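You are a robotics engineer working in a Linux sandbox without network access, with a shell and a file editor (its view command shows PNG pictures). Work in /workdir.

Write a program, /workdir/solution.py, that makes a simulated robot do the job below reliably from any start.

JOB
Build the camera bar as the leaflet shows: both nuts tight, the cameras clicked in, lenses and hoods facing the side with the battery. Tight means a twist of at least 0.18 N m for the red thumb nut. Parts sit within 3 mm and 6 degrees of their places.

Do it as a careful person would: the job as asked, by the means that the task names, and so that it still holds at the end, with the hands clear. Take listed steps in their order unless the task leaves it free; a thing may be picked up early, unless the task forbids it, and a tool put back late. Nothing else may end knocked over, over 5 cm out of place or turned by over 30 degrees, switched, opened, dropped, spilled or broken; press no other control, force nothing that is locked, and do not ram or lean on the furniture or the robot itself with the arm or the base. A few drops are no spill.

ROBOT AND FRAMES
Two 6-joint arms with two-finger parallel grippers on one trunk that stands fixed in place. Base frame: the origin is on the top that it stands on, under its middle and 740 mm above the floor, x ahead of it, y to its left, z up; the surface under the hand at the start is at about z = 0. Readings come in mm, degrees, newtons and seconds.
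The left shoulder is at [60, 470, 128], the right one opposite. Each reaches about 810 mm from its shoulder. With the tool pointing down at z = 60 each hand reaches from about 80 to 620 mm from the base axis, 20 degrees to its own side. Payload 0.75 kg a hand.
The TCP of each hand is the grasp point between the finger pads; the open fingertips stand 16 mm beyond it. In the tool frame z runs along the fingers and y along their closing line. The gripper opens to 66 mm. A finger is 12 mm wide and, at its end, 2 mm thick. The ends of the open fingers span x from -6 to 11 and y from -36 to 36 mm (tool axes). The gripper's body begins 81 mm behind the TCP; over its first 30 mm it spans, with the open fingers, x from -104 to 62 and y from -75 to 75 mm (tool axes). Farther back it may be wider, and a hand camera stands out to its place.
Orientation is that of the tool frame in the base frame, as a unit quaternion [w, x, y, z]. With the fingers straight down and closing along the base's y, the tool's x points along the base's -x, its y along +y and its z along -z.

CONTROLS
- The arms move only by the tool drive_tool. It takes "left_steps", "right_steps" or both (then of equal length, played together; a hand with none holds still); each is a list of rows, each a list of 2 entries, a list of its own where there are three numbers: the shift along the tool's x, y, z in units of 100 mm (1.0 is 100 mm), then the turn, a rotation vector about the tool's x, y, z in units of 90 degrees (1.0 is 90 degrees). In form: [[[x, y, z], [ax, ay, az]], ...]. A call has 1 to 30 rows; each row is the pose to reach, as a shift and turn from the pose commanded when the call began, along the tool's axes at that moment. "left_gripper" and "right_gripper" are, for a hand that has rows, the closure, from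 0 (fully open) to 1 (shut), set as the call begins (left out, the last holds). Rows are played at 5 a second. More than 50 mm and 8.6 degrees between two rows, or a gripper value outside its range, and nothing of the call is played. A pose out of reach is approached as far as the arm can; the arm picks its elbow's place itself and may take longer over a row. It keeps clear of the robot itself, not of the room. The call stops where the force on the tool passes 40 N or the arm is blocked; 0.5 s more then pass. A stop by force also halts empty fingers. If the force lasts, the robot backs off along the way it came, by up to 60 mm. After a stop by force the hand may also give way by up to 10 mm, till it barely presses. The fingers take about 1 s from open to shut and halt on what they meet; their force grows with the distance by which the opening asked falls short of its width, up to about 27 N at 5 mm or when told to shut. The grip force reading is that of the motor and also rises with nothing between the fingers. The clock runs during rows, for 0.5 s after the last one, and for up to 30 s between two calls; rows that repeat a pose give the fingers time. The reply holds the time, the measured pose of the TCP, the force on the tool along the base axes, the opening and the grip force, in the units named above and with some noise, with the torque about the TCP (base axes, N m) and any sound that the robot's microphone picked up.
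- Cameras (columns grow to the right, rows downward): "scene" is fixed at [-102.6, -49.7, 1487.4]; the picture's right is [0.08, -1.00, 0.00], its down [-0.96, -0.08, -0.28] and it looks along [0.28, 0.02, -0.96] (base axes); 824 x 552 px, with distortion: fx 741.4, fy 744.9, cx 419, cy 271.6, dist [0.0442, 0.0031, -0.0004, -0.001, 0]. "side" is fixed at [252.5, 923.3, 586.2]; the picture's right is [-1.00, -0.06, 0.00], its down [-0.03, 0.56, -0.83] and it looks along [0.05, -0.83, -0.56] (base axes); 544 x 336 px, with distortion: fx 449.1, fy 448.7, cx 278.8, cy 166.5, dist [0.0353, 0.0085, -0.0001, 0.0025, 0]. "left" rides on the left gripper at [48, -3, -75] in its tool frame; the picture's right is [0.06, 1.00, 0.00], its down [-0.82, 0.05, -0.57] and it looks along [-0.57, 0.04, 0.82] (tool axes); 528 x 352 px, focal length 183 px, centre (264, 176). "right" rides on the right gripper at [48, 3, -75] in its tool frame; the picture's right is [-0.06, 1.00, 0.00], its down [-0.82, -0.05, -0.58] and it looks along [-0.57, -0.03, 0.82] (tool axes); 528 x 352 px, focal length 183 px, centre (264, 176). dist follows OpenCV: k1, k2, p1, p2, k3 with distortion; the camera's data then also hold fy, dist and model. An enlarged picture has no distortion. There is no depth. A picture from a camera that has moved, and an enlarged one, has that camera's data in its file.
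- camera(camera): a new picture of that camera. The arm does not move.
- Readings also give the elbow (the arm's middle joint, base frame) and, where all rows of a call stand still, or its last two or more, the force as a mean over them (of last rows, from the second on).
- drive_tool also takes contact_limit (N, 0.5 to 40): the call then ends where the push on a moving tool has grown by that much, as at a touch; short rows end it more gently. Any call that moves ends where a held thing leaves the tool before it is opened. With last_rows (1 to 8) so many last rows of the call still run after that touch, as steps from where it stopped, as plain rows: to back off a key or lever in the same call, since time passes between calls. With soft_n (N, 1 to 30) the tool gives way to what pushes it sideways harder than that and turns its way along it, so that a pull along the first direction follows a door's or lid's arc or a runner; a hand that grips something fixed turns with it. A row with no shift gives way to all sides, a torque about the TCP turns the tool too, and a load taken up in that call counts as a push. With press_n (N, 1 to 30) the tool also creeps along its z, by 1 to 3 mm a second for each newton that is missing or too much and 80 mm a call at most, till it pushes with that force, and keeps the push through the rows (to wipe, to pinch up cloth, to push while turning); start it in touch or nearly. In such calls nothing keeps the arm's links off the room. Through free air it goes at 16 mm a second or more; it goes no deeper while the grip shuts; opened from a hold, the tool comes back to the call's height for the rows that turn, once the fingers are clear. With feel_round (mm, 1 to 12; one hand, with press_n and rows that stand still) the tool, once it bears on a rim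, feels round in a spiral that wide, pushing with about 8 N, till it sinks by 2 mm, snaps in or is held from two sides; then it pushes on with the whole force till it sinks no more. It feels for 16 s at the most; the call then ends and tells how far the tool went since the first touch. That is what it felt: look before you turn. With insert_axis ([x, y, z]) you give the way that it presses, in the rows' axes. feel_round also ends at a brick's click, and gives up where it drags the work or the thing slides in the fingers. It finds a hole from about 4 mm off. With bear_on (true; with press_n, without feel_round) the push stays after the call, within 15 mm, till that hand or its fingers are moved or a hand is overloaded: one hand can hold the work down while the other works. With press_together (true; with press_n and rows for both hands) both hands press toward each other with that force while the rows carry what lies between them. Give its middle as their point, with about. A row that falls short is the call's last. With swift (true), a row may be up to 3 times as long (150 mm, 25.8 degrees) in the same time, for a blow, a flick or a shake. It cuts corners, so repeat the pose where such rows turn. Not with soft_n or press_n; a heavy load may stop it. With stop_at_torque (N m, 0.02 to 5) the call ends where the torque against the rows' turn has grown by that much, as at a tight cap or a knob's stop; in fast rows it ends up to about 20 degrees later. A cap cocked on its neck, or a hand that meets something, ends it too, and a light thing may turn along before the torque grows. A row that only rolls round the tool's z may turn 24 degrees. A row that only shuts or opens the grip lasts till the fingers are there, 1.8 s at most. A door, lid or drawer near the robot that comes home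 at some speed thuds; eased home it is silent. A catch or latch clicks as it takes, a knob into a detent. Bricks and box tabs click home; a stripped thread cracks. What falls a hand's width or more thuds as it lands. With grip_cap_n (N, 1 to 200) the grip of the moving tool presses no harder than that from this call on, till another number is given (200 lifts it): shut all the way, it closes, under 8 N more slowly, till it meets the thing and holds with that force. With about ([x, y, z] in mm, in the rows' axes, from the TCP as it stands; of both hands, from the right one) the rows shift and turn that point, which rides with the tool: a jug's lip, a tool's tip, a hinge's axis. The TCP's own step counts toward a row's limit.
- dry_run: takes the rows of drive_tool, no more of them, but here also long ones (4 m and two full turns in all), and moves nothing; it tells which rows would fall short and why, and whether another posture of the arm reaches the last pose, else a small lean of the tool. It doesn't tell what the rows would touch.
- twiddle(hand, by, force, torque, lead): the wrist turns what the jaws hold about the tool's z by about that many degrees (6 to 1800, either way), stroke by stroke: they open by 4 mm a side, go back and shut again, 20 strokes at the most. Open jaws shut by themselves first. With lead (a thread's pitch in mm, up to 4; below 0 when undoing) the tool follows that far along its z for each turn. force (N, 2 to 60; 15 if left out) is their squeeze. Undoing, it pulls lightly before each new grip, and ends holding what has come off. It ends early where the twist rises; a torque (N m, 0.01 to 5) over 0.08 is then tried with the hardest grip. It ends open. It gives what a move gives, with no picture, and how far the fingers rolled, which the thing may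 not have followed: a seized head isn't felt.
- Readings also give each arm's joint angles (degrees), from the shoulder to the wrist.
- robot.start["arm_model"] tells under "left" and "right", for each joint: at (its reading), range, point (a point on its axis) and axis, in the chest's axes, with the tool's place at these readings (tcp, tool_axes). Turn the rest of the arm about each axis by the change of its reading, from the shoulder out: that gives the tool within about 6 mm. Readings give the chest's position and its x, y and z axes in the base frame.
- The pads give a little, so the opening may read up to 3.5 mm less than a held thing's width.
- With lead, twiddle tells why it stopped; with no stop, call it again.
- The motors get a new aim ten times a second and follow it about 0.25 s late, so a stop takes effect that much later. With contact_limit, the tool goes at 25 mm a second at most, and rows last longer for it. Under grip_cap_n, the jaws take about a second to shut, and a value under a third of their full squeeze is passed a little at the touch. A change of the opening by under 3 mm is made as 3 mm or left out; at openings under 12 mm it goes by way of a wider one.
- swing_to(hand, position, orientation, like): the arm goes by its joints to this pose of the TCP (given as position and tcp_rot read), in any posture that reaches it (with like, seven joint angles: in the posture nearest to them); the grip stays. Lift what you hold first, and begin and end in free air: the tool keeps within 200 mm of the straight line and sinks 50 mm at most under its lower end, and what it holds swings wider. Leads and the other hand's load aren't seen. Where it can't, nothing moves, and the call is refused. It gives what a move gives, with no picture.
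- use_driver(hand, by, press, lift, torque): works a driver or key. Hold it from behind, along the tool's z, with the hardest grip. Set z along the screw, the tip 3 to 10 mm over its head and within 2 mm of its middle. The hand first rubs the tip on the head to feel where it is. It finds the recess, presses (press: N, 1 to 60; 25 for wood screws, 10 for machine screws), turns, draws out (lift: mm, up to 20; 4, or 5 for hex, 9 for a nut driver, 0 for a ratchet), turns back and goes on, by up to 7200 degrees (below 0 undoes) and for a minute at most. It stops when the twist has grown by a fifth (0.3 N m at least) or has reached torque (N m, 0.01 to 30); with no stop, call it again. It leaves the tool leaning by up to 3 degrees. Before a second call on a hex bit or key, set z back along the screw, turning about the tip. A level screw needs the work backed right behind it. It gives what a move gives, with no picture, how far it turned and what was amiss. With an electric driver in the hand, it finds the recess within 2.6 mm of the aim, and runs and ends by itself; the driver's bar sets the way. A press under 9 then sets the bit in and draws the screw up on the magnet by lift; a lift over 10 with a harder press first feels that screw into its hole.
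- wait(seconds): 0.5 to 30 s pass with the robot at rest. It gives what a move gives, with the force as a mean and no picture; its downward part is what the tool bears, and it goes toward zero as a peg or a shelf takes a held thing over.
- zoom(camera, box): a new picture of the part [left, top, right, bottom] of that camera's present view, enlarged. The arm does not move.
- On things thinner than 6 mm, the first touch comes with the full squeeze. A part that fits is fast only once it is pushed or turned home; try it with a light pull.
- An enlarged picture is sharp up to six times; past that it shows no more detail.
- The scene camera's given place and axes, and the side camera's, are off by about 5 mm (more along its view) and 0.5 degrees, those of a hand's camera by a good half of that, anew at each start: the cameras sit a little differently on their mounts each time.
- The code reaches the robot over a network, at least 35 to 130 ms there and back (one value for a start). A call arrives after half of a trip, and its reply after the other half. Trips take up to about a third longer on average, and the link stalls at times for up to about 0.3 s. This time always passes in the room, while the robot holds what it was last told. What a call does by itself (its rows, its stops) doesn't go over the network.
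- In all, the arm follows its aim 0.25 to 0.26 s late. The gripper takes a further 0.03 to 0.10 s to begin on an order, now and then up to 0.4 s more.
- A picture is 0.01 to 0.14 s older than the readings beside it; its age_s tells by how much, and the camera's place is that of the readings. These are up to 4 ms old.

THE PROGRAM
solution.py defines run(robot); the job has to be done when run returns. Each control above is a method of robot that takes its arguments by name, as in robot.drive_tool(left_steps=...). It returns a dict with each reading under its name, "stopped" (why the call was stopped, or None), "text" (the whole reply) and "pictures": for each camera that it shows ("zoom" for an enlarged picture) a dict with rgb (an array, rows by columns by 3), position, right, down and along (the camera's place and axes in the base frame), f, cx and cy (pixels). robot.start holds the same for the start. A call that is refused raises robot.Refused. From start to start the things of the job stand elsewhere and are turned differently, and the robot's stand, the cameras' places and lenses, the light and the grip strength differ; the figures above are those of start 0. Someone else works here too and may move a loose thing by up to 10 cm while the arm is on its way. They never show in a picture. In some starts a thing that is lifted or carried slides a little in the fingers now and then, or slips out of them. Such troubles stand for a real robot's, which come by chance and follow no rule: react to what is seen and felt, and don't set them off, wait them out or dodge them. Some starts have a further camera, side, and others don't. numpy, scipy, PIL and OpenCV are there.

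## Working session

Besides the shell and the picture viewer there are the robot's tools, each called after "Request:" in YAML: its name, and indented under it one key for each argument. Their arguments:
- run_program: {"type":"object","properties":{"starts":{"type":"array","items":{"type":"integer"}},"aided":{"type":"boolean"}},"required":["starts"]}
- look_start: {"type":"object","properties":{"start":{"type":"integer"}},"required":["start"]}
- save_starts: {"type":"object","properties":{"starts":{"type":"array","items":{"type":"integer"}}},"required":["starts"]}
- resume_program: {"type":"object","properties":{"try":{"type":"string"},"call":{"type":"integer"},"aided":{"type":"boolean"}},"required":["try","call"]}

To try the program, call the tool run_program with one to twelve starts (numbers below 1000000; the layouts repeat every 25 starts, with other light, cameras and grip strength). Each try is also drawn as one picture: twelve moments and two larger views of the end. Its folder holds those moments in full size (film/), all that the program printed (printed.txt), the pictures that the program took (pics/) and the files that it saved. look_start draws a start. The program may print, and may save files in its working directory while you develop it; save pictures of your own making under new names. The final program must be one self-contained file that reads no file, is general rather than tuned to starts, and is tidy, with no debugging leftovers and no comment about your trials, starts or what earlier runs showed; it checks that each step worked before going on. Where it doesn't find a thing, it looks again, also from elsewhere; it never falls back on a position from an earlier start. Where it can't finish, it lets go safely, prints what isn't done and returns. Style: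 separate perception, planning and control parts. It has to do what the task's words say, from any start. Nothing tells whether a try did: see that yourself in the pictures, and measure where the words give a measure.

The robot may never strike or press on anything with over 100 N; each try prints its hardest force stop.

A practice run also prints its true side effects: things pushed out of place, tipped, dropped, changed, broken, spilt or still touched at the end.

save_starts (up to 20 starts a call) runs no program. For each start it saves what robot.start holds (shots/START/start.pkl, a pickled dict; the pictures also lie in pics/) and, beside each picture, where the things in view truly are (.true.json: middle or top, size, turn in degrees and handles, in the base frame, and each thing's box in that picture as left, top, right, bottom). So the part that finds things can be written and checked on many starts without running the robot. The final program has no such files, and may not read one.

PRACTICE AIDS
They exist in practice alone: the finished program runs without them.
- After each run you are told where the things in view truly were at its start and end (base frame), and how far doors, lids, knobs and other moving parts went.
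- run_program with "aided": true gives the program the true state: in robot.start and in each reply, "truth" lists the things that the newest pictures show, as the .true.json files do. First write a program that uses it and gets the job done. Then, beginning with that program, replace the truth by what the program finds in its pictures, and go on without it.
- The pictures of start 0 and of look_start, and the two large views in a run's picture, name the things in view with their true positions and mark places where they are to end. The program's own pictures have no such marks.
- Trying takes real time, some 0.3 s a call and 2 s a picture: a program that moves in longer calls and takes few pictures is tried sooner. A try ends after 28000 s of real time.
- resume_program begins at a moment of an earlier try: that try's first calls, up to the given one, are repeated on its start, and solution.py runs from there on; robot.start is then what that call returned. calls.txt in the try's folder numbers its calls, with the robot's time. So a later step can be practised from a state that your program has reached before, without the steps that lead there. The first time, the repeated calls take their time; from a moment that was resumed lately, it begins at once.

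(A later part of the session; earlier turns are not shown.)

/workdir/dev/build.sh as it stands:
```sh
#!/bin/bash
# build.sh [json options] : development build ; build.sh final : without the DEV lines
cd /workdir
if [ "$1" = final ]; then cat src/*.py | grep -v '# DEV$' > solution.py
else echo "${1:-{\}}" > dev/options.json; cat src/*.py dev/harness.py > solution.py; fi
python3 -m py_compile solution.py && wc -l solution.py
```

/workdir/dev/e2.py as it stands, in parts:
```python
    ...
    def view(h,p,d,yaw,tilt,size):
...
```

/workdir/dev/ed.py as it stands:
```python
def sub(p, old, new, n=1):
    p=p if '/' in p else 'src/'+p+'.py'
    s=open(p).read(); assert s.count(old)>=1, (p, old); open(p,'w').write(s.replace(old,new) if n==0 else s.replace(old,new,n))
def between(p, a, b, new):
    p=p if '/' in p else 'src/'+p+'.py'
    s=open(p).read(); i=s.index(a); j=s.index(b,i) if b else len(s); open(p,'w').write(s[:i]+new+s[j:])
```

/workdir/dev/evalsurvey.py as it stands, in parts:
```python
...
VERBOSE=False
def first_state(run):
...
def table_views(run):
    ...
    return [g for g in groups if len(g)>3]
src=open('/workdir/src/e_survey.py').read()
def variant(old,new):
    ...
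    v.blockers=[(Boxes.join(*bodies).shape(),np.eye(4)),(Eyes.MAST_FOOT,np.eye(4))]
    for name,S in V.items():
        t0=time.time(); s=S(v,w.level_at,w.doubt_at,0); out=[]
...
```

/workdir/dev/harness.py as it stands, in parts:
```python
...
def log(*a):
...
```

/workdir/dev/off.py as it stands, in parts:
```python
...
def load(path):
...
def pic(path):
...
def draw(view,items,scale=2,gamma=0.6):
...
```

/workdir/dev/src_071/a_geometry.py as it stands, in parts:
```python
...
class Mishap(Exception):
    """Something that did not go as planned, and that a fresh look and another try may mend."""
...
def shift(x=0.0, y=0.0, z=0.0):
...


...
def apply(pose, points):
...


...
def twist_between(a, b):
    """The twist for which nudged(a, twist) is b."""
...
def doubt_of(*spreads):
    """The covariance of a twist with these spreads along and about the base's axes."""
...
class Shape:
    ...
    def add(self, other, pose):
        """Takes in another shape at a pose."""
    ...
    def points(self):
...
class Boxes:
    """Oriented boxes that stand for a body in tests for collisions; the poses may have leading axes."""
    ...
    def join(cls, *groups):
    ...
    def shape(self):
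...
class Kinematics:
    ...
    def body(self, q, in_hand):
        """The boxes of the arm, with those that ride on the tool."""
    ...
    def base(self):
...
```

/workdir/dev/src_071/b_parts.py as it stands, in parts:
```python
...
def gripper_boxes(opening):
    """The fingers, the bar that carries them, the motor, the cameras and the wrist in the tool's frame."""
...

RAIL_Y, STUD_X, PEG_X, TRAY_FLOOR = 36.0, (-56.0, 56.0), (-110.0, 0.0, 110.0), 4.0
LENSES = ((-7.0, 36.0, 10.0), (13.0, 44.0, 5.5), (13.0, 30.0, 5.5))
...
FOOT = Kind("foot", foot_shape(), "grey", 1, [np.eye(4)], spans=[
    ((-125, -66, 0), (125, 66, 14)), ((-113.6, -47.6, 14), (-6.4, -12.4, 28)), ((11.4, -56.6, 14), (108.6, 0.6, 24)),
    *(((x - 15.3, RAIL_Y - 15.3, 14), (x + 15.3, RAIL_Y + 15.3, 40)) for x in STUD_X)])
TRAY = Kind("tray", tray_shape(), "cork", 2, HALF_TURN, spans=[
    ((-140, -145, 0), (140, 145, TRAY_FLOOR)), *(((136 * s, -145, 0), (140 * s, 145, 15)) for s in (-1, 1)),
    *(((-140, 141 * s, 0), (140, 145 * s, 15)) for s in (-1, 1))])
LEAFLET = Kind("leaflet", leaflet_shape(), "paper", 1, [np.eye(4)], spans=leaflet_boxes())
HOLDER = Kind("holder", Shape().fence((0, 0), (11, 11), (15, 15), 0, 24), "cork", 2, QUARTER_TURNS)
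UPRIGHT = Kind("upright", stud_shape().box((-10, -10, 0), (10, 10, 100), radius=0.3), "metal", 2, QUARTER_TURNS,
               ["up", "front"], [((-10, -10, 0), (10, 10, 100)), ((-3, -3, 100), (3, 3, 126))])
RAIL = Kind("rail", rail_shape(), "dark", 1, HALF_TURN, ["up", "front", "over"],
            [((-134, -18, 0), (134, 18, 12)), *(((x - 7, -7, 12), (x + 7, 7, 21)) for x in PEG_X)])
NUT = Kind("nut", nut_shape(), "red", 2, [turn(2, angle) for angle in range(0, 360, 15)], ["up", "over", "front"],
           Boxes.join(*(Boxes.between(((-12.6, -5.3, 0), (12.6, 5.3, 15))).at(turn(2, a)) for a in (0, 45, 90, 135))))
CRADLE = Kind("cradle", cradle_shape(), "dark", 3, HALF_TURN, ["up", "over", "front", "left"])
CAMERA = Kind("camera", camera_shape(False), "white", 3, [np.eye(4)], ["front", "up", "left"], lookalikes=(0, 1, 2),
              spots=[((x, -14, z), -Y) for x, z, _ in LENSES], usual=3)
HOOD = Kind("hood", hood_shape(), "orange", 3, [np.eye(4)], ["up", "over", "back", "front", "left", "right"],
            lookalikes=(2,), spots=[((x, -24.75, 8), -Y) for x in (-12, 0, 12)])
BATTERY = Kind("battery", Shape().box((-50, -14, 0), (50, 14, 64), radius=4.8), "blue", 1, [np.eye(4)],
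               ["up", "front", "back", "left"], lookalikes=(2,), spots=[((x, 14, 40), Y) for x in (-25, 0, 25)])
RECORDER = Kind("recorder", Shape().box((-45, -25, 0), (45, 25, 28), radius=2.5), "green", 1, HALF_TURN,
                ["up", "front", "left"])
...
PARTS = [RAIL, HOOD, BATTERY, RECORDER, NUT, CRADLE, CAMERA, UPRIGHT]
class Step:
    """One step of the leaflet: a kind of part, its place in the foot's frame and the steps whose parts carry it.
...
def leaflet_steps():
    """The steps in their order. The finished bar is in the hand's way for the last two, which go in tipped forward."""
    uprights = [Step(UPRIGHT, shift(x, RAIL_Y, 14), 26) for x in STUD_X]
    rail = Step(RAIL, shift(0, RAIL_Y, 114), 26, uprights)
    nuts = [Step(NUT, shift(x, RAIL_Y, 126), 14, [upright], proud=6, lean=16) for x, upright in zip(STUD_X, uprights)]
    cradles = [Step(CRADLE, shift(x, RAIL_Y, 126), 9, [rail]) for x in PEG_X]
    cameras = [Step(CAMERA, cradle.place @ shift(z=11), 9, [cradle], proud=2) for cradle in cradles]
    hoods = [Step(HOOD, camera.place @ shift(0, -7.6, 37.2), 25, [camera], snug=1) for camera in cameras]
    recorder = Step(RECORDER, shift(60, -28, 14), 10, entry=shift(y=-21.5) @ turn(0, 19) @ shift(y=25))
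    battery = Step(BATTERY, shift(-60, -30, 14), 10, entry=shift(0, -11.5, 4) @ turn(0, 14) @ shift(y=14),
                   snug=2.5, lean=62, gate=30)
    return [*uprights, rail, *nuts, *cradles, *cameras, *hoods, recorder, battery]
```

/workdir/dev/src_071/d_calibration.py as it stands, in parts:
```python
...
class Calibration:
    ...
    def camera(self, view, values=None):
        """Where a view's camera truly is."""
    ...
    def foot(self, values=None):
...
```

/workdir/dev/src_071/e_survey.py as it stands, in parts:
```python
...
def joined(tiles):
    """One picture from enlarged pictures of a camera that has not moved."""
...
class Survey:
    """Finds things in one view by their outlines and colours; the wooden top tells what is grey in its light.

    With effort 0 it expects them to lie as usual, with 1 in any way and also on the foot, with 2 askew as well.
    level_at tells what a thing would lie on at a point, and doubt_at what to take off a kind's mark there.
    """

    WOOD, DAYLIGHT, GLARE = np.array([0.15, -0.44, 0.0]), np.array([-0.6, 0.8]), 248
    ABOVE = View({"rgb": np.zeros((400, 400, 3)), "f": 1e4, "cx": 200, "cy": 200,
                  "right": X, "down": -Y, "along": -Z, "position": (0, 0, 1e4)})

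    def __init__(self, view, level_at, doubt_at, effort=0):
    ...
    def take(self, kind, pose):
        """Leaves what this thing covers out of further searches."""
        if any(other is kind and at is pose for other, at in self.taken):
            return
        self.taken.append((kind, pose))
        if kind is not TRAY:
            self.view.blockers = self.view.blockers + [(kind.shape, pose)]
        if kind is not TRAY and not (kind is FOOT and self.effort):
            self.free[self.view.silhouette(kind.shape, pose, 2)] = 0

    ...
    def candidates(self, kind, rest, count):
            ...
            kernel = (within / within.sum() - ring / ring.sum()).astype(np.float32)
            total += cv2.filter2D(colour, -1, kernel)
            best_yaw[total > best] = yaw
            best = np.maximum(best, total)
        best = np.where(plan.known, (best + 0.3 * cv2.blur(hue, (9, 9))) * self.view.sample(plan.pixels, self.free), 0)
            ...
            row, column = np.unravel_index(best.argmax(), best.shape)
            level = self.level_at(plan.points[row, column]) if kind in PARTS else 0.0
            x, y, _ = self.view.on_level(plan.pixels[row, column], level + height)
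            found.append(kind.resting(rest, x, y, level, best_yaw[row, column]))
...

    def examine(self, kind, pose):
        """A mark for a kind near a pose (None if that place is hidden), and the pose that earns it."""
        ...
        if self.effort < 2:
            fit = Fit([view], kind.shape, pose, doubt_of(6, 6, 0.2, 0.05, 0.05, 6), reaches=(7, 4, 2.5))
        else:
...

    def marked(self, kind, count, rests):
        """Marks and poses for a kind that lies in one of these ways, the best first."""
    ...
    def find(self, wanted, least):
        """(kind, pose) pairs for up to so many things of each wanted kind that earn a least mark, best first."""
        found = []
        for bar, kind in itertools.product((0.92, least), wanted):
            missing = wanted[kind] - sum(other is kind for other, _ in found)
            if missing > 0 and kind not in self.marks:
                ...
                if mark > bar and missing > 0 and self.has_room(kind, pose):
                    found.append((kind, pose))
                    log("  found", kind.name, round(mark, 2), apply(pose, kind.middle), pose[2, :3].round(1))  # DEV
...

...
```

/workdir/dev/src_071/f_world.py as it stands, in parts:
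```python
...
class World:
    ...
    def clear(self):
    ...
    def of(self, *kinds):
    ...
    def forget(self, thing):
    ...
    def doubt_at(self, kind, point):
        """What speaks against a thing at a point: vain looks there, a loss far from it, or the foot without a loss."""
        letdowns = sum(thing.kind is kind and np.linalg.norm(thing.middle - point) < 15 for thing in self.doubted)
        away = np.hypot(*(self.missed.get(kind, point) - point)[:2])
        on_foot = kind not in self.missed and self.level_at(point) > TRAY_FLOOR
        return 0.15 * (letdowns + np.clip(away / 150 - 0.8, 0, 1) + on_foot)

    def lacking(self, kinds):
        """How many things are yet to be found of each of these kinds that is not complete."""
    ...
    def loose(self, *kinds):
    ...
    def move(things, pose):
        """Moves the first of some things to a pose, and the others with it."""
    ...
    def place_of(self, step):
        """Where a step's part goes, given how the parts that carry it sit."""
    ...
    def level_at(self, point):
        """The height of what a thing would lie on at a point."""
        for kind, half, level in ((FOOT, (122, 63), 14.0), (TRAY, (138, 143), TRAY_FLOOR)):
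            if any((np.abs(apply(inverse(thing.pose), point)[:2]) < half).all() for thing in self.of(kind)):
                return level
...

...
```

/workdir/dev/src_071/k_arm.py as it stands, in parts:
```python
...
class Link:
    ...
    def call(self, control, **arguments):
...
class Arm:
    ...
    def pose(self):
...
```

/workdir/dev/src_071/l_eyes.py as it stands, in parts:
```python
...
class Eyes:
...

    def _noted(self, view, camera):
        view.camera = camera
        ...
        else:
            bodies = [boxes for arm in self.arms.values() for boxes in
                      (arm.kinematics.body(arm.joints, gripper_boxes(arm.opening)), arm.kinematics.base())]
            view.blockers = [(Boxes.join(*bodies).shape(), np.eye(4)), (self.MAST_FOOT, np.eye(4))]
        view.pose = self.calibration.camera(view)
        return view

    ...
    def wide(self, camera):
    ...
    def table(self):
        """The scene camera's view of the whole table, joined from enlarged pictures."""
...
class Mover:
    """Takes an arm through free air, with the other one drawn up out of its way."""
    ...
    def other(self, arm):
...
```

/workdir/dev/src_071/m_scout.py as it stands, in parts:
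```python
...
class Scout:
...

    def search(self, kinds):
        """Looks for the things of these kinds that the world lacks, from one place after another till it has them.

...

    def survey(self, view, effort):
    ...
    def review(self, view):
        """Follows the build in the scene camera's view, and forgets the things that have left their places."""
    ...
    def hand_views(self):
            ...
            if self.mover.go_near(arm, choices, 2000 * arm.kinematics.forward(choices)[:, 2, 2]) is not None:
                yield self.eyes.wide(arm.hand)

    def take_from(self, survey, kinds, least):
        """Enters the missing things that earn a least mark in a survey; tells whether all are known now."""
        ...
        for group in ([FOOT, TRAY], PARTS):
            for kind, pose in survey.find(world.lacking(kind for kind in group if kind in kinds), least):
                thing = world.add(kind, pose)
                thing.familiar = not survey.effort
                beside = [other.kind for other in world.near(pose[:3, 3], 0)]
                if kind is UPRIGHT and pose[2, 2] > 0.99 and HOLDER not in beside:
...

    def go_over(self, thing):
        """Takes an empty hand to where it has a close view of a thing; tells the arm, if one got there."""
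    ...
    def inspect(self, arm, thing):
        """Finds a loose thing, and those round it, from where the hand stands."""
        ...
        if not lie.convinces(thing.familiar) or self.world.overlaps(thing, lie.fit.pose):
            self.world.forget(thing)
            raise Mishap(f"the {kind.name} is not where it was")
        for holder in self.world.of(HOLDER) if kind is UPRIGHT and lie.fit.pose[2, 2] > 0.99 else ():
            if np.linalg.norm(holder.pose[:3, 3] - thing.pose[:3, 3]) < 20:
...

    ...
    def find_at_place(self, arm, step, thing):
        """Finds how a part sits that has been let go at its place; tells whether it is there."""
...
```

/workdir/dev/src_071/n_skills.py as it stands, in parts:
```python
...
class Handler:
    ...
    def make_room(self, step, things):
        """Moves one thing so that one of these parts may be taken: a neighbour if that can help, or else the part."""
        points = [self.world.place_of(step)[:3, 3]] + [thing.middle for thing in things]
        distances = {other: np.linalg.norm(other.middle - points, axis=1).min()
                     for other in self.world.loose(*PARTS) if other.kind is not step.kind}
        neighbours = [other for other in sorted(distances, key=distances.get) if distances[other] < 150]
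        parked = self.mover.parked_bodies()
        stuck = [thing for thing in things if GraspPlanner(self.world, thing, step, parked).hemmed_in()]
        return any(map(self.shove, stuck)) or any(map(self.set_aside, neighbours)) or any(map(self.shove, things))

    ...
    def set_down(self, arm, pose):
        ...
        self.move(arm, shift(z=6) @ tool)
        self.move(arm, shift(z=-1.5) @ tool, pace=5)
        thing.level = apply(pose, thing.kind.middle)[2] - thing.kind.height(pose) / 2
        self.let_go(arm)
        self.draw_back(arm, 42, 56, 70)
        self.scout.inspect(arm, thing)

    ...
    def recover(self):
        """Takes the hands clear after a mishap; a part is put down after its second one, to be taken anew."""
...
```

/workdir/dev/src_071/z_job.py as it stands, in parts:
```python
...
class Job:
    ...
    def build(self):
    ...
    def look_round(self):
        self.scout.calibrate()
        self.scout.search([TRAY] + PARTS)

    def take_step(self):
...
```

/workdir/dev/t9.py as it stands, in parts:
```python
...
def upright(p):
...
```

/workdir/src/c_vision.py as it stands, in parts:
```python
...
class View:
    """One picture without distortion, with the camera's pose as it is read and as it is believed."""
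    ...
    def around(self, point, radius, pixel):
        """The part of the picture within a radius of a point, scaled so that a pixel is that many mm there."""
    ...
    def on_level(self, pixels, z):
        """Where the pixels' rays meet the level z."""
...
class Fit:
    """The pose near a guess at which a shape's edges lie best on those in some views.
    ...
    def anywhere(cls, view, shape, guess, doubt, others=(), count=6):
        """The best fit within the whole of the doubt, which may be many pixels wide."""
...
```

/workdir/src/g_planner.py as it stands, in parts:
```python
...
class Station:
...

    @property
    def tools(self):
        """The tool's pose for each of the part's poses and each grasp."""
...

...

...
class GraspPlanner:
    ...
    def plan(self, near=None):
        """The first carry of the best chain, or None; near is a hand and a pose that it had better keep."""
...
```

```bash
cd /workdir && export OMP_NUM_THREADS=1 && python3 - <<'EOF'
exec(open('dev/ed.py').read())
between('dev/evalsurvey.py','    try:\n        job,_','    bodies=','''    own=os.path.exists(run+'/state')
    job,_=load(first_state(run if own else 'runs/072_start434')); w=job.world
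    if not own: job.scout.calibration.values[36:42]=0
    g=table_views(run)[1]
    v=View(joined([pic(p) for p in g])); v.camera='scene'; v.pose=job.scout.calibration.camera(v)
''')
sub('dev/evalsurvey.py','''    for name,S in V.items():''','''    if not own:
        w.clear(); job.scout.take_from(V['any'](v,w.level_at,w.doubt_at,0),[FOOT,TRAY]+PARTS,0.7)
    for name,S in V.items():''')
EOF
timeout 570 python3 dev/evalsurvey.py runs/072_start434 runs/068_start* > /tmp/a.txt 2>&1 & timeout 570 python3 dev/evalsurvey.py runs/071_start* > /tmp/b.txt 2>&1; wait; cat /tmp/a.txt /tmp/b.txt
```

```text
072_start434 old rai 98 /46 | hoo 101,101,89 /21 | bat 100 /30 | rec 103 /14 | nut 98,0 /34 | cra 94,71,64 /41 | cam 109,108,96 /40 | upr 99,90 /53 9s
072_start434 any rai 98 /45 | hoo 101,100,88 /21 | bat 100 /29 | rec 103 /15 | nut 98,0 /35 | cra 94,93,91 /53 | cam 109,108,96 /33 | upr 100,92 /54 18s
068_start1002 old rai 0 /46 | hoo 110,109,106 /2 | bat 106 /49 | rec 101 /24 | nut 110,101 /45 | cra 99,91,82 /44 | cam 108,106,97 /38 | upr 0,0 /76 7s
068_start1002 any rai 0 /51 | hoo 110,109,106 /2 | bat 106 /49 | rec 101 /23 | nut 112,101 /48 | cra 99,92,81 /42 | cam 108,106,97 /44 | upr 0,0 /76 18s
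068_start901 old rai 101 /48 | hoo 107,98,78 /8 | bat 96 /31 | rec 100 /12 | nut 106,98 /43 | cra 107,94,0 /44 | cam 110,110,98 /63 | upr 104,99 /75 7s
068_start901 any rai 101 /48 | hoo 106,100,88 /9 | bat 96 /31 | rec 100 /16 | nut 108,101 /38 | cra 107,94,0 /45 | cam 110,110,98 /62 | upr 105,100 /76 17s
068_start908 old rai 99 /51 | hoo 112,108,106 /27 | bat 102 /36 | rec 103 /15 | nut 118,89 /42 | cra 105,96,95 /41 | cam 109,108,100 /32 | upr 96,87 /65 7s
068_start908 any rai 99 /51 | hoo 112,108,106 /27 | bat 102 /44 | rec 103 /15 | nut 119,89 /45 | cra 105,97,95 /42 | cam 109,108,100 /35 | upr 96,86 /65 17s
068_start911 old rai 94 /46 | hoo 112,110,106 /46 | bat 96 /33 | rec 91 /20 | nut 107,107 /43 | cra 107,103,97 /46 | cam 110,99,98 /35 | upr 108,105 /79 7s
068_start911 any rai 93 /47 | hoo 112,110,106 /53 | bat 97 /37 | rec 91 /20 | nut 107,107 /44 | cra 107,104,97 /46 | cam 110,99,98 /36 | upr 107,105 /78 16s
068_start915 old rai 91 /42 | hoo 108,106,88 /17 | bat 105 /25 | rec 103 /17 | nut 101,101 /35 | cra 105,101,93 /45 | cam 98,96,88 /18 | upr 100,97 /49 7s
068_start915 any rai 94 /43 | hoo 108,106,87 /19 | bat 105 /25 | rec 103 /17 | nut 102,101 /40 | cra 105,101,93 /44 | cam 98,96,89 /24 | upr 100,99 /50 18s
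068_start917 old rai 99 /0 | hoo 111,108,107 /15 | bat 105 /13 | rec 101 /22 | nut 107,92 /40 | cra 104,93,84 /65 | cam 108,103,103 /25 | upr 105,104 /59 8s
068_start917 any rai 99 /0 | hoo 111,108,107 /17 | bat 105 /13 | rec 101 /22 | nut 107,92 /40 | cra 103,93,99 /65 | cam 108,103,103 /29 | upr 104,106 /67 16s
068_start921 old rai 101 /53 | hoo 112,107,54 /22 | bat 100 /43 | rec 101 /15 | nut 99,97 /31 | cra 100,96,95 /50 | cam 104,102,101 /43 | upr 105,104 /68 7s
068_start921 any rai 101 /52 | hoo 112,106,0 /23 | bat 100 /38 | rec 101 /15 | nut 99,98 /33 | cra 100,96,95 /50 | cam 105,102,101 /40 | upr 105,104 /62 16s
068_start925 old rai 101 /50 | hoo 111,110,105 /29 | bat 101 /38 | rec 100 /22 | nut 108,104 /30 | cra 98,96,87 /49 | cam 108,108,107 /44 | upr 109,108 /61 7s
068_start925 any rai 101 /55 | hoo 111,110,105 /29 | bat 101 /0 | rec 100 /21 | nut 107,103 /30 | cra 98,96,87 /51 | cam 108,108,107 /43 | upr 109,108 /49 17s
068_start935 old rai 101 /46 | hoo 110,110,107 /32 | bat 109 /80 | rec 85 /18 | nut 106,103 /35 | cra 105,102,100 /53 | cam 104,103,102 /45 | upr 108,100 /65 7s
068_start935 any rai 101 /53 | hoo 110,109,107 /32 | bat 109 /80 | rec 85 /19 | nut 107,103 /36 | cra 105,102,101 /52 | cam 103,103,102 /45 | upr 107,102 /67 15s
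068_start964 old rai 90 /81 | hoo 110,99,98 /24 | bat 102 /40 | rec 98 /17 | nut 113,110 /28 | cra 102,94,63 /45 | cam 110,100,92 /47 | upr 109,101 /65 6s
068_start964 any rai 89 /81 | hoo 110,99,98 /22 | bat 102 /22 | rec 98 /20 | nut 113,110 /28 | cra 102,94,96 /45 | cam 110,100,92 /47 | upr 109,101 /63 13s
068_start977 old rai 98 /54 | hoo 111,109,109 /0 | bat 106 /4 | rec 86 /18 | nut 102,100 /41 | cra 98,91,88 /44 | cam 110,108,100 /41 | upr 105,98 /61 6s
068_start977 any rai 98 /57 | hoo 111,110,109 /0 | bat 106 /4 | rec 85 /43 | nut 103,101 /41 | cra 97,91,88 /48 | cam 110,108,100 /38 | upr 105,98 /63 13s
068_start987 old rai 101 /64 | hoo 109,103,97 /44 | bat 106 /14 | rec 92 /18 | nut 98,95 /41 | cra 103,97,94 /49 | cam 102,98,98 /38 | upr 109,104 /63 5s
068_start987 any rai 101 /64 | hoo 109,103,97 /26 | bat 106 /14 | rec 92 /18 | nut 101,93 /41 | cra 103,97,94 /49 | cam 102,98,98 /42 | upr 108,104 /63 12s
071_start428 old rai 98 /52 | hoo 110,109,103 /35 | bat 103 /41 | rec 82 /19 | nut 108,103 /37 | cra 101,98,93 /43 | cam 109,108,96 /72 | upr 96,94 /60 8s
071_start428 any rai 97 /54 | hoo 110,109,103 /35 | bat 103 /20 | rec 82 /18 | nut 108,105 /39 | cra 101,98,93 /42 | cam 109,108,96 /71 | upr 97,95 /63 19s
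071_start429 old rai 89 /30 | hoo 110,110,107 /19 | bat 104 /18 | rec 101 /45 | nut 111,101 /40 | cra 102,102,97 /46 | cam 109,109,99 /30 | upr 108,102 /76 7s
071_start429 any rai 89 /34 | hoo 110,110,107 /19 | bat 104 /18 | rec 101 /15 | nut 111,101 /45 | cra 102,101,97 /47 | cam 109,109,99 /29 | upr 109,102 /76 17s
071_start430 old rai 100 /49 | hoo 109,105,103 /24 | bat 102 /25 | rec 86 /14 | nut 101,97 /35 | cra 105,105,99 /54 | cam 106,97,89 /25 | upr 100,95 /71 7s
071_start430 any rai 99 /50 | hoo 109,105,103 /24 | bat 102 /29 | rec 84 /14 | nut 102,97 /35 | cra 106,106,99 /53 | cam 106,97,92 /28 | upr 100,94 /67 17s
071_start431 old rai 95 /57 | hoo 109,105,97 /17 | bat 102 /30 | rec 88 /44 | nut 92,89 /42 | cra 107,105,88 /41 | cam 106,105,95 /40 | upr 98,82 /58 7s
071_start431 any rai 95 /58 | hoo 109,105,97 /17 | bat 102 /30 | rec 89 /14 | nut 92,90 /27 | cra 106,105,88 /46 | cam 106,105,95 /44 | upr 98,82 /57 16s
071_start432 old rai 87 /42 | hoo 113,108,98 /28 | bat 100 /31 | rec 98 /14 | nut 92,91 /40 | cra 108,95,93 /42 | cam 108 /52 | upr 100,95 /74 7s
071_start432 any rai 88 /42 | hoo 113,108,98 /28 | bat 100 /31 | rec 99 /14 | nut 93,91 /39 | cra 108,95,93 /46 | cam 108 /52 | upr 100,94 /74 15s
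071_start434 old rai 96 /56 | hoo 101,100,89 /21 | bat 100 /31 | rec 104 /14 | nut 99 /34 | cra 92,90,89 /42 | cam 108,106,95 /34 | upr 96,89 /54 6s
071_start434 any rai 96 /57 | hoo 101,100,89 /21 | bat 100 /31 | rec 104 /15 | nut 100 /36 | cra 92,91,89 /55 | cam 108,106,95 /34 | upr 96,88 /53 13s
071_start438 old rai 95 /45 | hoo 107,104,104 /18 | bat 103 /34 | rec 88 /17 | nut 103,92 /30 | cra 105,100,91 /39 | cam 107,107,98 /34 | upr 92,83 /56 5s
071_start438 any rai 95 /45 | hoo 107,105,104 /20 | bat 103 /38 | rec 88 /17 | nut 103,92 /32 | cra 105,100,91 /38 | cam 107,107,98 /35 | upr 92,83 /56 12s
071_start441 old rai 100 /52 | hoo 106,105 /48 | bat 102 /0 | rec 100 /19 | nut 99,99 /41 | cra 105,104,100 /52 | cam 109,104,102 /41 | upr 109,105 /69 4s
071_start441 any rai 99 /53 | hoo 108,105 /47 | bat 102 /0 | rec 100 /19 | nut 100,100 /43 | cra 105,103,101 /52 | cam 109,103,102 /57 | upr 110,104 /69 11s
071_start443 old rai 92 /40 | hoo 111,101,98 /17 | bat 106 /0 | rec 99 /19 | nut 94,89 /34 | cra 102,103,93 /49 | cam 110,108,90 /37 | upr 97,97 /70 5s
071_start443 any rai 92 /41 | hoo 111,101,98 /17 | bat 106 /0 | rec 99 /19 | nut 94,90 /37 | cra 103,103,93 /49 | cam 110,108,89 /37 | upr 96,95 /70 14s
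071_start444 old rai 97 /56 | hoo 105,100,94 /33 | bat 95 /24 | rec 97 /16 | nut 91,91 /30 | cra 107,104,99 /47 | cam 109,108,96 /33 | upr 101,100 /71 5s
071_start444 any rai 99 /56 | hoo 105,100,94 /42 | bat 95 /27 | rec 97 /16 | nut 94,91 /33 | cra 107,105,99 /51 | cam 109,108,96 /42 | upr 103,100 /67 14s
071_start447 old rai 101 /53 | hoo 111,105,103 /25 | bat 88 /17 | rec 102 /20 | nut 100,100 /30 | cra 105,95,93 /49 | cam 109,104,92 /36 | upr 105,101 /64 6s
071_start447 any rai 101 /55 | hoo 111,105,103 /25 | bat 88 /16 | rec 102 /19 | nut 102,100 /34 | cra 105,95,93 /49 | cam 109,104,92 /38 | upr 105,103 /62 13s
071_start449 old rai 99 /41 | hoo 108,105,100 /16 | bat 100 /26 | rec 101 /15 | nut 112,96 /36 | cra 109,106,91 /38 | cam 108,107,94 /38 | upr 91,89 /55 5s
071_start449 any rai 98 /41 | hoo 108,105,100 /18 | bat 100 /33 | rec 100 /16 | nut 111,96 /36 | cra 109,106,92 /48 | cam 108,107,94 /35 | upr 92,90 /58 14s
```

```bash
cd /workdir && export OMP_NUM_THREADS=1 && python3 - <<'EOF'
exec(open('dev/ed.py').read())
# survey: wider fit, rail top
sub('e_survey','''            fit = Fit([view], kind.shape, pose, doubt_of(6, 6, 0.2, 0.05, 0.05, 6), reaches=(7, 4, 2.5))''',
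'''            fit = Fit.anywhere(view, kind.shape, pose, doubt_of(5, 5, 0.2, 0.05, 0.05, 6), count=3)''')
sub('e_survey','''With effort 0 it expects them to lie as usual, with 1 in any way and also on the foot, with 2 askew as well.''',
'''With effort 0 it expects them to lie as usual, with 1 in any way and also on the build, with 2 askew as well.''')
sub('e_survey','''        if kind is not TRAY and not (kind is FOOT and self.effort):
''','''        carries = kind is FOOT or kind is RAIL and pose[2, 3] > RAIL_TOP - 20
        if kind is not TRAY and not (carries and self.effort):
''')
sub('e_survey','''            level = self.level_at(plan.points[row, column]) if kind in PARTS else 0.0
''','''            level = self.level_behind(plan.pixels[row, column], height) if kind in PARTS else 0.0
''')
sub('e_survey','''    def examine(self, kind, pose):''','''    def level_behind(self, pixel, height):
        """What a thing lies on, of which a pixel shows a point that high over its bottom."""
        high, low = (self.level_at(self.view.on_level(pixel, z + height)) for z in (RAIL_TOP, 2.0))
        return high if high == RAIL_TOP else low

    def examine(self, kind, pose):''')
sub('e_survey','''"""(kind, pose) pairs for up to so many things of each wanted kind that earn a least mark, best first."""''',
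'''"""Kind, pose and mark of up to so many things of each wanted kind that earn a least mark, best first."""''')
sub('e_survey','''sum(other is kind for other, _ in found)''','''sum(other is kind for other, _, _ in found)''')
sub('e_survey','''found.append((kind, pose))''','''found.append((kind, pose, mark))''')
sub('b_parts','''RAIL_Y, STUD_X, PEG_X, TRAY_FLOOR = 36.0, (-56.0, 56.0), (-110.0, 0.0, 110.0), 4.0''',
'''RAIL_Y, RAIL_TOP, STUD_X, PEG_X, TRAY_FLOOR = 36.0, 126.0, (-56.0, 56.0), (-110.0, 0.0, 110.0), 4.0''')
sub('b_parts','''    rail = Step(RAIL, shift(0, RAIL_Y, 114), 26, uprights)
    nuts = [Step(NUT, shift(x, RAIL_Y, 126), 14, [upright], proud=6, lean=16) for x, upright in zip(STUD_X, uprights)]
    cradles = [Step(CRADLE, shift(x, RAIL_Y, 126), 9, [rail]) for x in PEG_X]
''','''    rail = Step(RAIL, shift(0, RAIL_Y, RAIL_TOP - 12), 26, uprights)
    nuts = [Step(NUT, upright.place @ shift(z=112), 14, [upright], proud=6, lean=16) for upright in uprights]
    cradles = [Step(CRADLE, shift(x, RAIL_Y, RAIL_TOP), 9, [rail]) for x in PEG_X]
''')
sub('f_world','''        for kind, half, level in ((FOOT, (122, 63), 14.0), (TRAY, (138, 143), TRAY_FLOOR)):
''','''        bar = [(RAIL, (136, 20), RAIL_TOP)] if point[2] > RAIL_TOP and not self.loose(RAIL) else []
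        for kind, half, level in bar + [(FOOT, (122, 63), 14.0), (TRAY, (138, 143), TRAY_FLOOR)]:
''')
sub('f_world','''a loss far from it, or the foot without a loss."""''','''a loss far from it, or the build with no loss."""''')
sub('f_world','''on_foot = kind not in''','''on_build = kind not in''')
sub('f_world','''0, 1) + on_foot)''','''0, 1) + on_build)''')
# scout
sub('m_scout','''            for kind, pose in survey.find(world.lacking(kind for kind in group if kind in kinds), least):
                thing = world.add(kind, pose)
                thing.familiar = not survey.effort
''','''            for kind, pose, mark in survey.find(world.lacking(kind for kind in group if kind in kinds), least):
                thing = world.add(kind, pose)
                thing.familiar = not survey.effort and mark > 0.84
''')
EOF
grep -n "familiar" src/*.py
```

```text
src/c_vision.py:302:    def convinces(self, familiar):
src/c_vision.py:305:        if familiar and self.expected:
src/f_world.py:10:    votes tell how well each of its kind's lookalikes suits what has been seen, familiar that there is little doubt
src/f_world.py:16:        self.votes, self.familiar, self.vetted = np.zeros(len(kind.lookalikes)), False, False
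src/f_world.py:36:        self.pose, self.level, self.familiar = pose, level, True
src/f_world.py:80:        if thing.familiar:
src/f_world.py:88:            thing.pose, thing.level, thing.familiar = place, None, False
src/f_world.py:190:        return any(other.familiar and boxes.clearance(other.kind.boxes.at(other.pose)) < -9
src/m_scout.py:145:                thing.familiar = not survey.effort and mark > 0.84
src/m_scout.py:166:        arm, thing.familiar = self.go_over(thing), False
src/m_scout.py:175:        close = self.eyes.close(arm.hand, apply(guess, kind.shape.points), 18 if thing.familiar else 35)
src/m_scout.py:179:        if lie.fit.score < 0.65 or not thing.familiar:
src/m_scout.py:182:        if not lie.convinces(thing.familiar) or self.world.overlaps(thing, lie.fit.pose):
src/n_skills.py:66:                thing.pose, thing.familiar = shift(*(arm.pose - tools[2])[:2, 3] + slide[:2]) @ thing.pose, False
```

```bash
cd /workdir && export OMP_NUM_THREADS=1 && python3 - <<'EOF'
exec(open('dev/ed.py').read())
sub('m_scout','''                thing.familiar = not survey.effort and mark > 0.84
''','''                thing.certain, thing.familiar = mark > 0.88, not survey.effort
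''')
between('f_world','''    votes tell how well each''','''    @property
    def middle''','''    votes tell how well each of its kind's lookalikes suits what has been seen, certain that there is little doubt
    that it is there, familiar that there is little about how it lies, and vetted that it has been made sure that a
    hand can still take it when its turn comes.
    """

    def __init__(self, kind, pose, level):
        self.kind, self.pose, self.level, self.votes = kind, pose, level, np.zeros(len(kind.lookalikes))
        self.certain, self.familiar, self.vetted = False, False, False

''')
sub('f_world','''self.pose, self.level, self.familiar = pose, level, True''','''self.pose, self.level, self.certain, self.familiar = pose, level, True, True''')
sub('f_world','''        if thing.familiar:
''','''        if thing.certain and thing.familiar:
''')
sub('m_scout','''    def search(self, kinds):''','''    def take_stock(self):
        """Finds all things; a part that was not plain to see has to stand a close look, or it is sought again."""
        for kinds in ([TRAY] + PARTS, PARTS, PARTS, PARTS):
            self.search(kinds)
            found = self.world.loose(*PARTS)
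            for thing in found:
                arm = not thing.certain and self.go_over(thing)
                if arm:
                    with contextlib.suppress(Mishap):
                        self.inspect(arm, thing)
            if self.world.loose(*PARTS) == found:
                return

    def search(self, kinds):''')
sub('z_job','''        self.scout.search([TRAY] + PARTS)
''','''        self.scout.take_stock()
''')
sub('m_scout','''                yield self.eyes.wide(arm.hand)
''','''                view = self.eyes.wide(arm.hand)
                view.blockers += self.eyes.stands()
                yield view
''')
between('l_eyes','''            bodies = [boxes for arm''','''        view.pose = self.calibration.camera(view)''','''            bodies = [arm.kinematics.body(arm.joints, gripper_boxes(arm.opening)) for arm in self.arms.values()]
            view.blockers = [(Boxes.join(*bodies).shape(), np.eye(4))] + self.stands()
''')
sub('l_eyes','''    def _noted(self''','''    def stands(self):
        """The (shape, pose) pairs of the robot's parts that stand on the table."""
        bases = Boxes.join(*(arm.kinematics.base() for arm in self.arms.values()))
        return [(bases.shape(), np.eye(4)), (self.MAST_FOOT, np.eye(4))]

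    def _noted(self''')
# skills
sub('n_skills','''            self.world.forget(thing)
            raise Mishap(f"the {step.kind.name} is not at its place")
''','''            thing.level, thing.familiar = None, False
            self.scout.inspect(arm, thing)
            raise Mishap(f"the {step.kind.name} lies beside its place")
''')
sub('n_skills','''        self.move(arm, shift(z=-1.5) @ tool, pace=5)
''','''        self.move(arm, shift(z=-1.5) @ tool, pace=5)
        log("  set down", twist_between(tool, arm.pose), arm.force)  # DEV
        if arm.pose[2, 3] > tool[2, 3] + 6:
            raise Mishap(f"something lies where the {thing.kind.name} was to be put")
''')
sub('n_skills','''        """Moves one thing so that one of these parts may be taken: a neighbour if that can help, or else the part."""
        points = [self.world.place_of(step)[:3, 3]] + [thing.middle for thing in things]
''','''        """Moves one thing so that one of these parts may be taken: a neighbour if that can help, or else the part.

        A thing that lies askew counts as a neighbour anywhere, as it may hide a part.
        """
        askew = [other for other in self.world.loose(*PARTS) if other.level is None]
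        points = [self.world.place_of(step)[:3, 3]] + [thing.middle for thing in things + askew]
''')
EOF
cat > dev/s443.py <<'EOF'
exec(open('/workdir/dev/evalsurvey.py').read().split("src=open")[0])
run='runs/071_start443'
job,_=load(first_state('runs/072_start434')); w=job.world; job.scout.calibration.values[36:42]=0
def view(g):
    v=View(joined([pic(p) for p in g])); v.camera='scene'; v.pose=job.scout.calibration.camera(v)
    bodies=[a.kinematics.body(Mover.PARKED[a.hand],gripper_boxes(66)) for a in job.arms.values()]
    v.blockers=[(Boxes.join(*bodies).shape(),np.eye(4))]+job.scout.eyes.stands(); return v
gs=table_views(run); print([g[0][-12:] for g in gs])
w.clear(); job.scout.take_from(job.scout.survey(view(gs[1]),0),[FOOT,TRAY],0.76)
for s in w.steps[:4]:
    s.thing=w.add(s.kind,w.foot.pose@s.place); s.fast=True
v=view(gs[3]); VERBOSE=True
job.scout.review(v)
job.scout.take_from(job.scout.survey(v,0),PARTS,0.76)
print(w.lacking(PARTS)); w.missed[NUT]=w.place_of(w.steps[4])[:3,3]; print(w.missed[NUT])
s=job.scout.survey(v,2); job.scout.take_from(s,PARTS,0.84)
print([(round(m,2),apply(p,NUT.middle).round(),p[2,:3].round(1)) for m,p in s.marks[NUT][:6]])
print([(t.level,t.middle) for t in w.loose(NUT)])
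for k in (CRADLE,CAMERA,HOOD,BATTERY,RECORDER):
    w.missed[k]=w.missed[NUT]
    print(k.name,[(round(float(m),2),apply(p,k.middle).round()) for m,p in s.marked(k,1,list(k.rests))[:5]])
a=v.around(w.foot.middle,220,0.5)
cv2.imwrite('pics/v.png',draw(a,[(t.kind.shape,t.pose) for t in w.things],1))
EOF
python3 dev/s443.py | grep -v "lenses\|wall"
```

```text
['007_zoom.png', '125_zoom.png', '253_zoom.png', '502_zoom.png', '544_zoom.png', '582_zoom.png', '637_zoom.png', '678_zoom.png', '733_zoom.png', '827_zoom.png', '870_zoom.png', '907_zoom.png', '944_zoom.png', '018_zoom.png']
  review build 0.76 [0.97 0.24 -0.37 -0.23 0.35 -0.18]
  found hood 1.11 [336.73 -375.89 17.48] [0 0 1]
  found hood 1.02 [207.4 -554.92 13.5] [-0 -0 1]
  found hood 0.98 [385.42 -257.89 17.5] [0 0 1]
  found battery 1.07 [38 211.58 31.98] [-0 0 1]
  found recorder 1.00 [293.71 209.27 17.95] [-0 -0 1]
  found cradle 1.03 [542.52 -320.41 10.01] [-0 0 1]
  found cradle 1.02 [28.2 -317.82 10.01] [-0 0 1]
  found cradle 0.95 [444.92 -357.28 13.99] [0 0 1]
  found camera 0.92 [339.73 -145.88 13.98] [-0 1 -0]
  found camera 0.89 [99.52 -168.13 13.97] [0 1 -0]
  found camera 0.88 [229.78 -159.69 13.97] [0 1 -0]
   label [0.14 0.17 0.15] [0.04 0.09 0.04]
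{<__main__.Kind object at 0x7fbbe3bcb9b0>: 1}
[244.03 -55.92 126.04]
[(np.float64(0.54), array([241., -70., 138.]), array([-0. , -0.1,  1. ])), (np.float64(0.52), array([382., 279.,  20.]), array([-0. ,  0.9, -0.4])), (np.float64(0.47), array([ 216., -473.,   20.]), array([ 0. ,  1. , -0.2])), (np.float64(0.46), array([381., 343.,  19.]), array([-0. ,  0.9, -0.4])), (np.float64(0.44), array([386., 280.,  17.]), array([ 0. ,  0.9, -0.4])), (np.float64(0.4), array([472., 395.,  19.]), array([-0. ,  0.9, -0.5]))]
[]
cradle [(0.82, array([177., -10.,  51.])), (0.8, array([221., -89.,  34.])), (0.78, array([359.,  67.,  31.])), (0.78, array([309.,  52.,  31.])), (0.75, array([393.,  50.,  36.]))]
camera [(0.38, array([369.,  49.,  33.])), (0.36, array([300.,  29.,  35.])), (0.22, array([398., -18., 152.])), (0.19, array([676., 548.,  38.])), (0.08, array([210., -79., 144.]))]
hood [(0.15, array([ 82., 619.,  37.])), (0.11, array([ 83., 617.,  33.])), (0.11, array([ 67., 640.,  38.])), (0.1, array([ 88., 607.,  36.])), (0.09, array([ 71., 628.,  37.]))]
battery [(0.2, array([194., -65.,  70.])), (0.18, array([246., -78.,  50.])), (0.17, array([201., -20.,  37.])), (0.17, array([235., -83.,  55.])), (0.17, array([378., -41.,  50.]))]
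recorder [(0.19, array([228.,   0.,  32.])), (0.18, array([229., -85.,  62.])), (0.18, array([236., -80.,  44.])), (0.17, array([332.,  41.,  34.])), (0.17, array([343.,  32.,  43.]))]
```

View /workdir/pics/v.png

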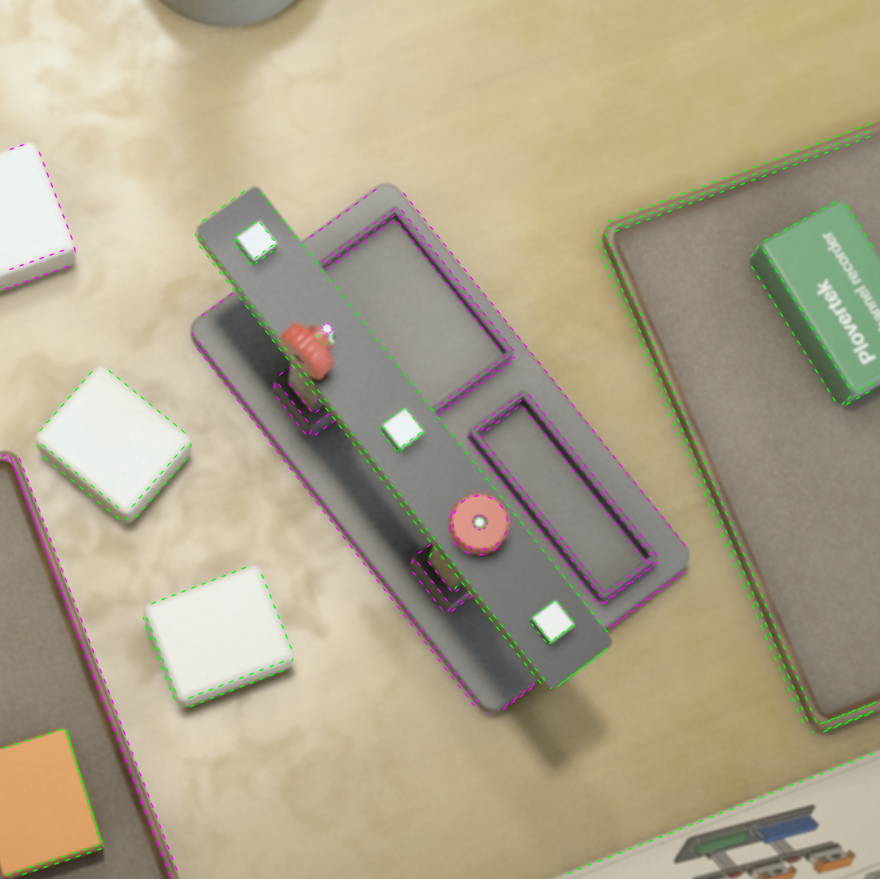

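```bash
cd /workdir && export OMP_NUM_THREADS=1 && python3 - <<'EOF'
exec(open('dev/ed.py').read())
sub('e_survey','''        carries = kind is FOOT or kind is RAIL and pose[2, 3] > RAIL_TOP - 20
''','''        carries = kind in (FOOT, UPRIGHT, RAIL) and self.level_at(pose[:3, 3]) > TRAY_FLOOR
''')
sub('e_survey','''"""Leaves what this thing covers out of further searches."""''','''"""Leaves what this thing covers out of further searches, unless parts are sought on top of it."""''')
sub('dev/s443.py','(CRADLE,CAMERA,HOOD,BATTERY,RECORDER)','(CRADLE,CAMERA,UPRIGHT)')
EOF
python3 dev/s443.py | grep -v "lenses\|wall" | tail -7
```

```text
[244.03 -55.92 126.04]
  found nut 1.10 [250.86 -66.78 144.85] [-0 1 0]
[(np.float64(1.1), array([251., -67., 145.]), array([-0.,  1.,  0.])), (np.float64(0.88), array([251., -69., 137.]), array([ 0., -0.,  1.])), (np.float64(0.8), array([250., -65., 138.]), array([-0.1, -0. , -1. ])), (np.float64(0.52), array([382., 279.,  20.]), array([-0. ,  0.9, -0.4])), (np.float64(0.47), array([ 216., -473.,   20.]), array([ 0. ,  1. , -0.2])), (np.float64(0.46), array([381., 343.,  19.]), array([-0. ,  0.9, -0.4]))]
[(126.0, array([250.86, -66.78, 144.85]))]
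cradle [(0.82, array([177., -10.,  51.])), (0.81, array([221., -89.,  34.])), (0.78, array([359.,  67.,  31.])), (0.78, array([309.,  52.,  31.])), (0.75, array([393.,  50.,  36.]))]
camera [(0.38, array([369.,  49.,  33.])), (0.36, array([300.,  29.,  35.])), (0.28, array([398., -18., 152.])), (0.19, array([676., 548.,  38.])), (0.08, array([208., -78., 139.]))]
upright [(0.34, array([313., -53., 194.])), (0.32, array([414., -27.,  69.])), (0.31, array([699., 492.,  68.])), (0.3, array([409., -26., 195.])), (-0.17, array([ 756., -308.,   63.]))]
```

```bash
cd /workdir && dev/build.sh '{"stop":"upright"}' && sed -n 425,456p runs/071_start443/calls.txt | tr '\n' ';'
```

```text
3418 solution.py
425 789.4 s drive_tool;426 789.5 s camera;427 789.5 s zoom;428 791.4 s swing_to;429 796.4 s drive_tool;430 796.4 s camera;431 796.5 s zoom;432 799.2 s drive_tool;433 799.2 s camera;434 799.3 s zoom;435 801.9 s drive_tool;436 801.9 s camera;437 801.9 s zoom;438 804.7 s drive_tool;439 805.9 s drive_tool;440 807.0 s drive_tool;441 808.2 s drive_tool;442 809.3 s drive_tool;443 810.5 s drive_tool;444 811.7 s drive_tool;445 814.2 s drive_tool;446 816.0 s drive_tool;447 818.4 s drive_tool;448 820.5 s drive_tool;449 821.3 s swing_to;450 823.7 s drive_tool;451 823.7 s camera;452 823.8 s zoom;453 825.6 s swing_to;454 828.2 s drive_tool;455 829.0 s swing_to;456 835.0 s drive_tool;
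```

Request:
run_program:
  starts: [443]

```text
start 443: the program ran to its end; ended at 170 s after 116 calls; force stops 0; side effects: none; picture: runs/073_start443/film.png
truly, at the start (base frame, mm): camera bar foot middle [295.0, 0.0, 20.0], turned -164.0 degrees; upright middle [390.0, 365.0, 67.0], turned -90.0 degrees; upright middle [390.0, 300.0, 67.0], turned -90.0 degrees; camera rail middle [462.0, 265.0, 15.0], turned -90.0 degrees; camera cradle middle [37.0, -310.0, 10.0], turned 85.0 degrees; sun hood middle [394.0, -252.0, 18.0], turned -3.0 degrees; camera cradle middle [551.0, -316.0, 10.0], turned -102.0 degrees; sun hood middle [344.0, -370.0, 18.0], turned 12.0 degrees; camera cradle middle [453.0, -352.0, 14.0], turned 39.0 degrees; sun hood middle [215.0, -548.0, 14.0], turned 27.0 degrees; bar battery middle [48.0, 219.0, 32.0], turned 151.0 degrees; green recorder middle [303.0, 217.0, 18.0], turned -172.0 degrees; red thumb nut middle [328.0, 316.0, 12.0], turned -96.0 degrees; red thumb nut middle [515.0, 312.0, 8.0], turned -158.0 degrees; bar camera middle [238.0, -153.0, 14.0], turned -61.0 degrees; bar camera middle [353.0, -582.0, 14.0], turned 69.0 degrees
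truly, at the end (base frame, mm): camera bar foot middle [295.0, 0.0, 20.0], turned -164.0 degrees; upright middle [390.0, 365.0, 67.0], turned -90.0 degrees; upright middle [390.0, 300.0, 67.0], turned -90.0 degrees; camera rail middle [462.0, 265.0, 15.0], turned -90.0 degrees; camera cradle middle [37.0, -310.0, 10.0], turned 85.0 degrees; sun hood middle [394.0, -252.0, 18.0], turned -3.0 degrees; camera cradle middle [551.0, -316.0, 10.0], turned -102.0 degrees; sun hood middle [344.0, -370.0, 18.0], turned 12.0 degrees; camera cradle middle [453.0, -352.0, 14.0], turned 39.0 degrees; sun hood middle [215.0, -548.0, 14.0], turned 27.0 degrees; bar battery middle [48.0, 219.0, 32.0], turned 151.0 degrees; green recorder middle [303.0, 217.0, 18.0], turned -172.0 degrees; red thumb nut middle [328.0, 316.0, 12.0], turned -96.0 degrees; red thumb nut middle [515.0, 312.0, 8.0], turned -158.0 degrees; bar camera middle [238.0, -153.0, 14.0], turned -61.0 degrees; bar camera middle [353.0, -582.0, 14.0], turned 69.0 degrees
```

```bash
cd /workdir && ls runs/073_start443/state && cat > dev/s70.py <<'EOF'
def script(job, extra):
    import glob
    w=job.world; job.link.call("wait", seconds=0.5)
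    w.things=w.of(FOOT,TRAY,LEAFLET,HOLDER)
    for s in w.steps[:4]:
        s.thing=w.add(s.kind,w.foot.pose@s.place); s.fast=True
    def pic(path):
        d=_json.load(open(path[:-4]+'.json')); d['rgb']=cv2.imread(path)[:,:,::-1].copy(); return d
    v=View(joined([pic('/workdir/runs/071_start443/pics/%d_zoom.png'%k) for k in range(502,514)])); v.camera='scene'; v.pose=job.scout.calibration.camera(v)
    bodies=[a.kinematics.body(Mover.PARKED[a.hand],gripper_boxes(66)) for a in job.arms.values()]
    v.blockers=[(Boxes.join(*bodies).shape(),np.eye(4))]+job.scout.eyes.stands()
    job.scout.review(v); job.scout.take_from(job.scout.survey(v,0),PARTS,0.76)
    step=w.steps[4]; thing=w.add(NUT,shift(z=5)@w.place_of(step)); thing.familiar=thing.certain=True
    for t in w.things: t.vetted=True
    arm=job.arms['left']
    assert not job.scout.find_at_place(arm, step, thing)
    thing.level, thing.familiar = None, False
    try: job.scout.inspect(arm, thing); log('found beside', thing.middle, thing.level, thing.pose[2,:3])
    except Mishap as m: log('MISHAP', m)
    job.recover()
    job.build()
EOF
dev/build.sh '{"stop":"cradle","resume":"/workdir/runs/073_start443/state/116.pkl","script":"/workdir/dev/s70.py"}'
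```

```text
116.pkl
3418 solution.py
```

Request:
resume_program:
  try: "071_start443"
  call: 450

```text
start 443: the program ran to its end; ended at 1181 s after 162 calls; force stops 0; side effects: none; picture: runs/074_start443/film.png
truly, at the start (base frame, mm): camera bar foot middle [295.0, 0.0, 20.0], turned -164.0 degrees; upright middle [390.0, 365.0, 67.0], turned -90.0 degrees; upright middle [390.0, 300.0, 67.0], turned -90.0 degrees; camera rail middle [462.0, 265.0, 15.0], turned -90.0 degrees; camera cradle middle [37.0, -310.0, 10.0], turned 85.0 degrees; sun hood middle [394.0, -252.0, 18.0], turned -3.0 degrees; camera cradle middle [551.0, -316.0, 10.0], turned -102.0 degrees; sun hood middle [344.0, -370.0, 18.0], turned 12.0 degrees; camera cradle middle [453.0, -352.0, 14.0], turned 39.0 degrees; sun hood middle [215.0, -548.0, 14.0], turned 27.0 degrees; bar battery middle [48.0, 219.0, 32.0], turned 151.0 degrees; green recorder middle [303.0, 217.0, 18.0], turned -172.0 degrees; red thumb nut middle [328.0, 316.0, 12.0], turned -96.0 degrees; red thumb nut middle [515.0, 312.0, 8.0], turned -158.0 degrees; bar camera middle [238.0, -153.0, 14.0], turned -61.0 degrees; bar camera middle [353.0, -582.0, 14.0], turned 69.0 degrees
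truly, at the end (base frame, mm): camera bar foot middle [295.0, 0.0, 20.0], turned -164.0 degrees; upright middle [359.0, -19.0, 77.0], turned -165.0 degrees; upright middle [252.0, -50.0, 77.0], turned 105.0 degrees; camera rail middle [306.0, -34.0, 125.0], turned -164.0 degrees; camera cradle middle [37.0, -310.0, 10.0], turned 85.0 degrees; sun hood middle [394.0, -252.0, 18.0], turned -3.0 degrees; camera cradle middle [551.0, -316.0, 10.0], turned -102.0 degrees; sun hood middle [344.0, -370.0, 18.0], turned 12.0 degrees; camera cradle middle [453.0, -352.0, 14.0], turned 39.0 degrees; sun hood middle [215.0, -548.0, 14.0], turned 27.0 degrees; bar battery middle [48.0, 219.0, 32.0], turned 151.0 degrees; green recorder middle [303.0, 217.0, 18.0], turned -172.0 degrees; red thumb nut middle [359.0, -19.0, 133.0], turned -98.0 degrees; red thumb nut middle [252.0, -50.0, 134.0], turned 151.0 degrees; bar camera middle [238.0, -153.0, 14.0], turned -61.0 degrees; bar camera middle [348.0, -139.0, 14.0], turned 0.0 degrees
```

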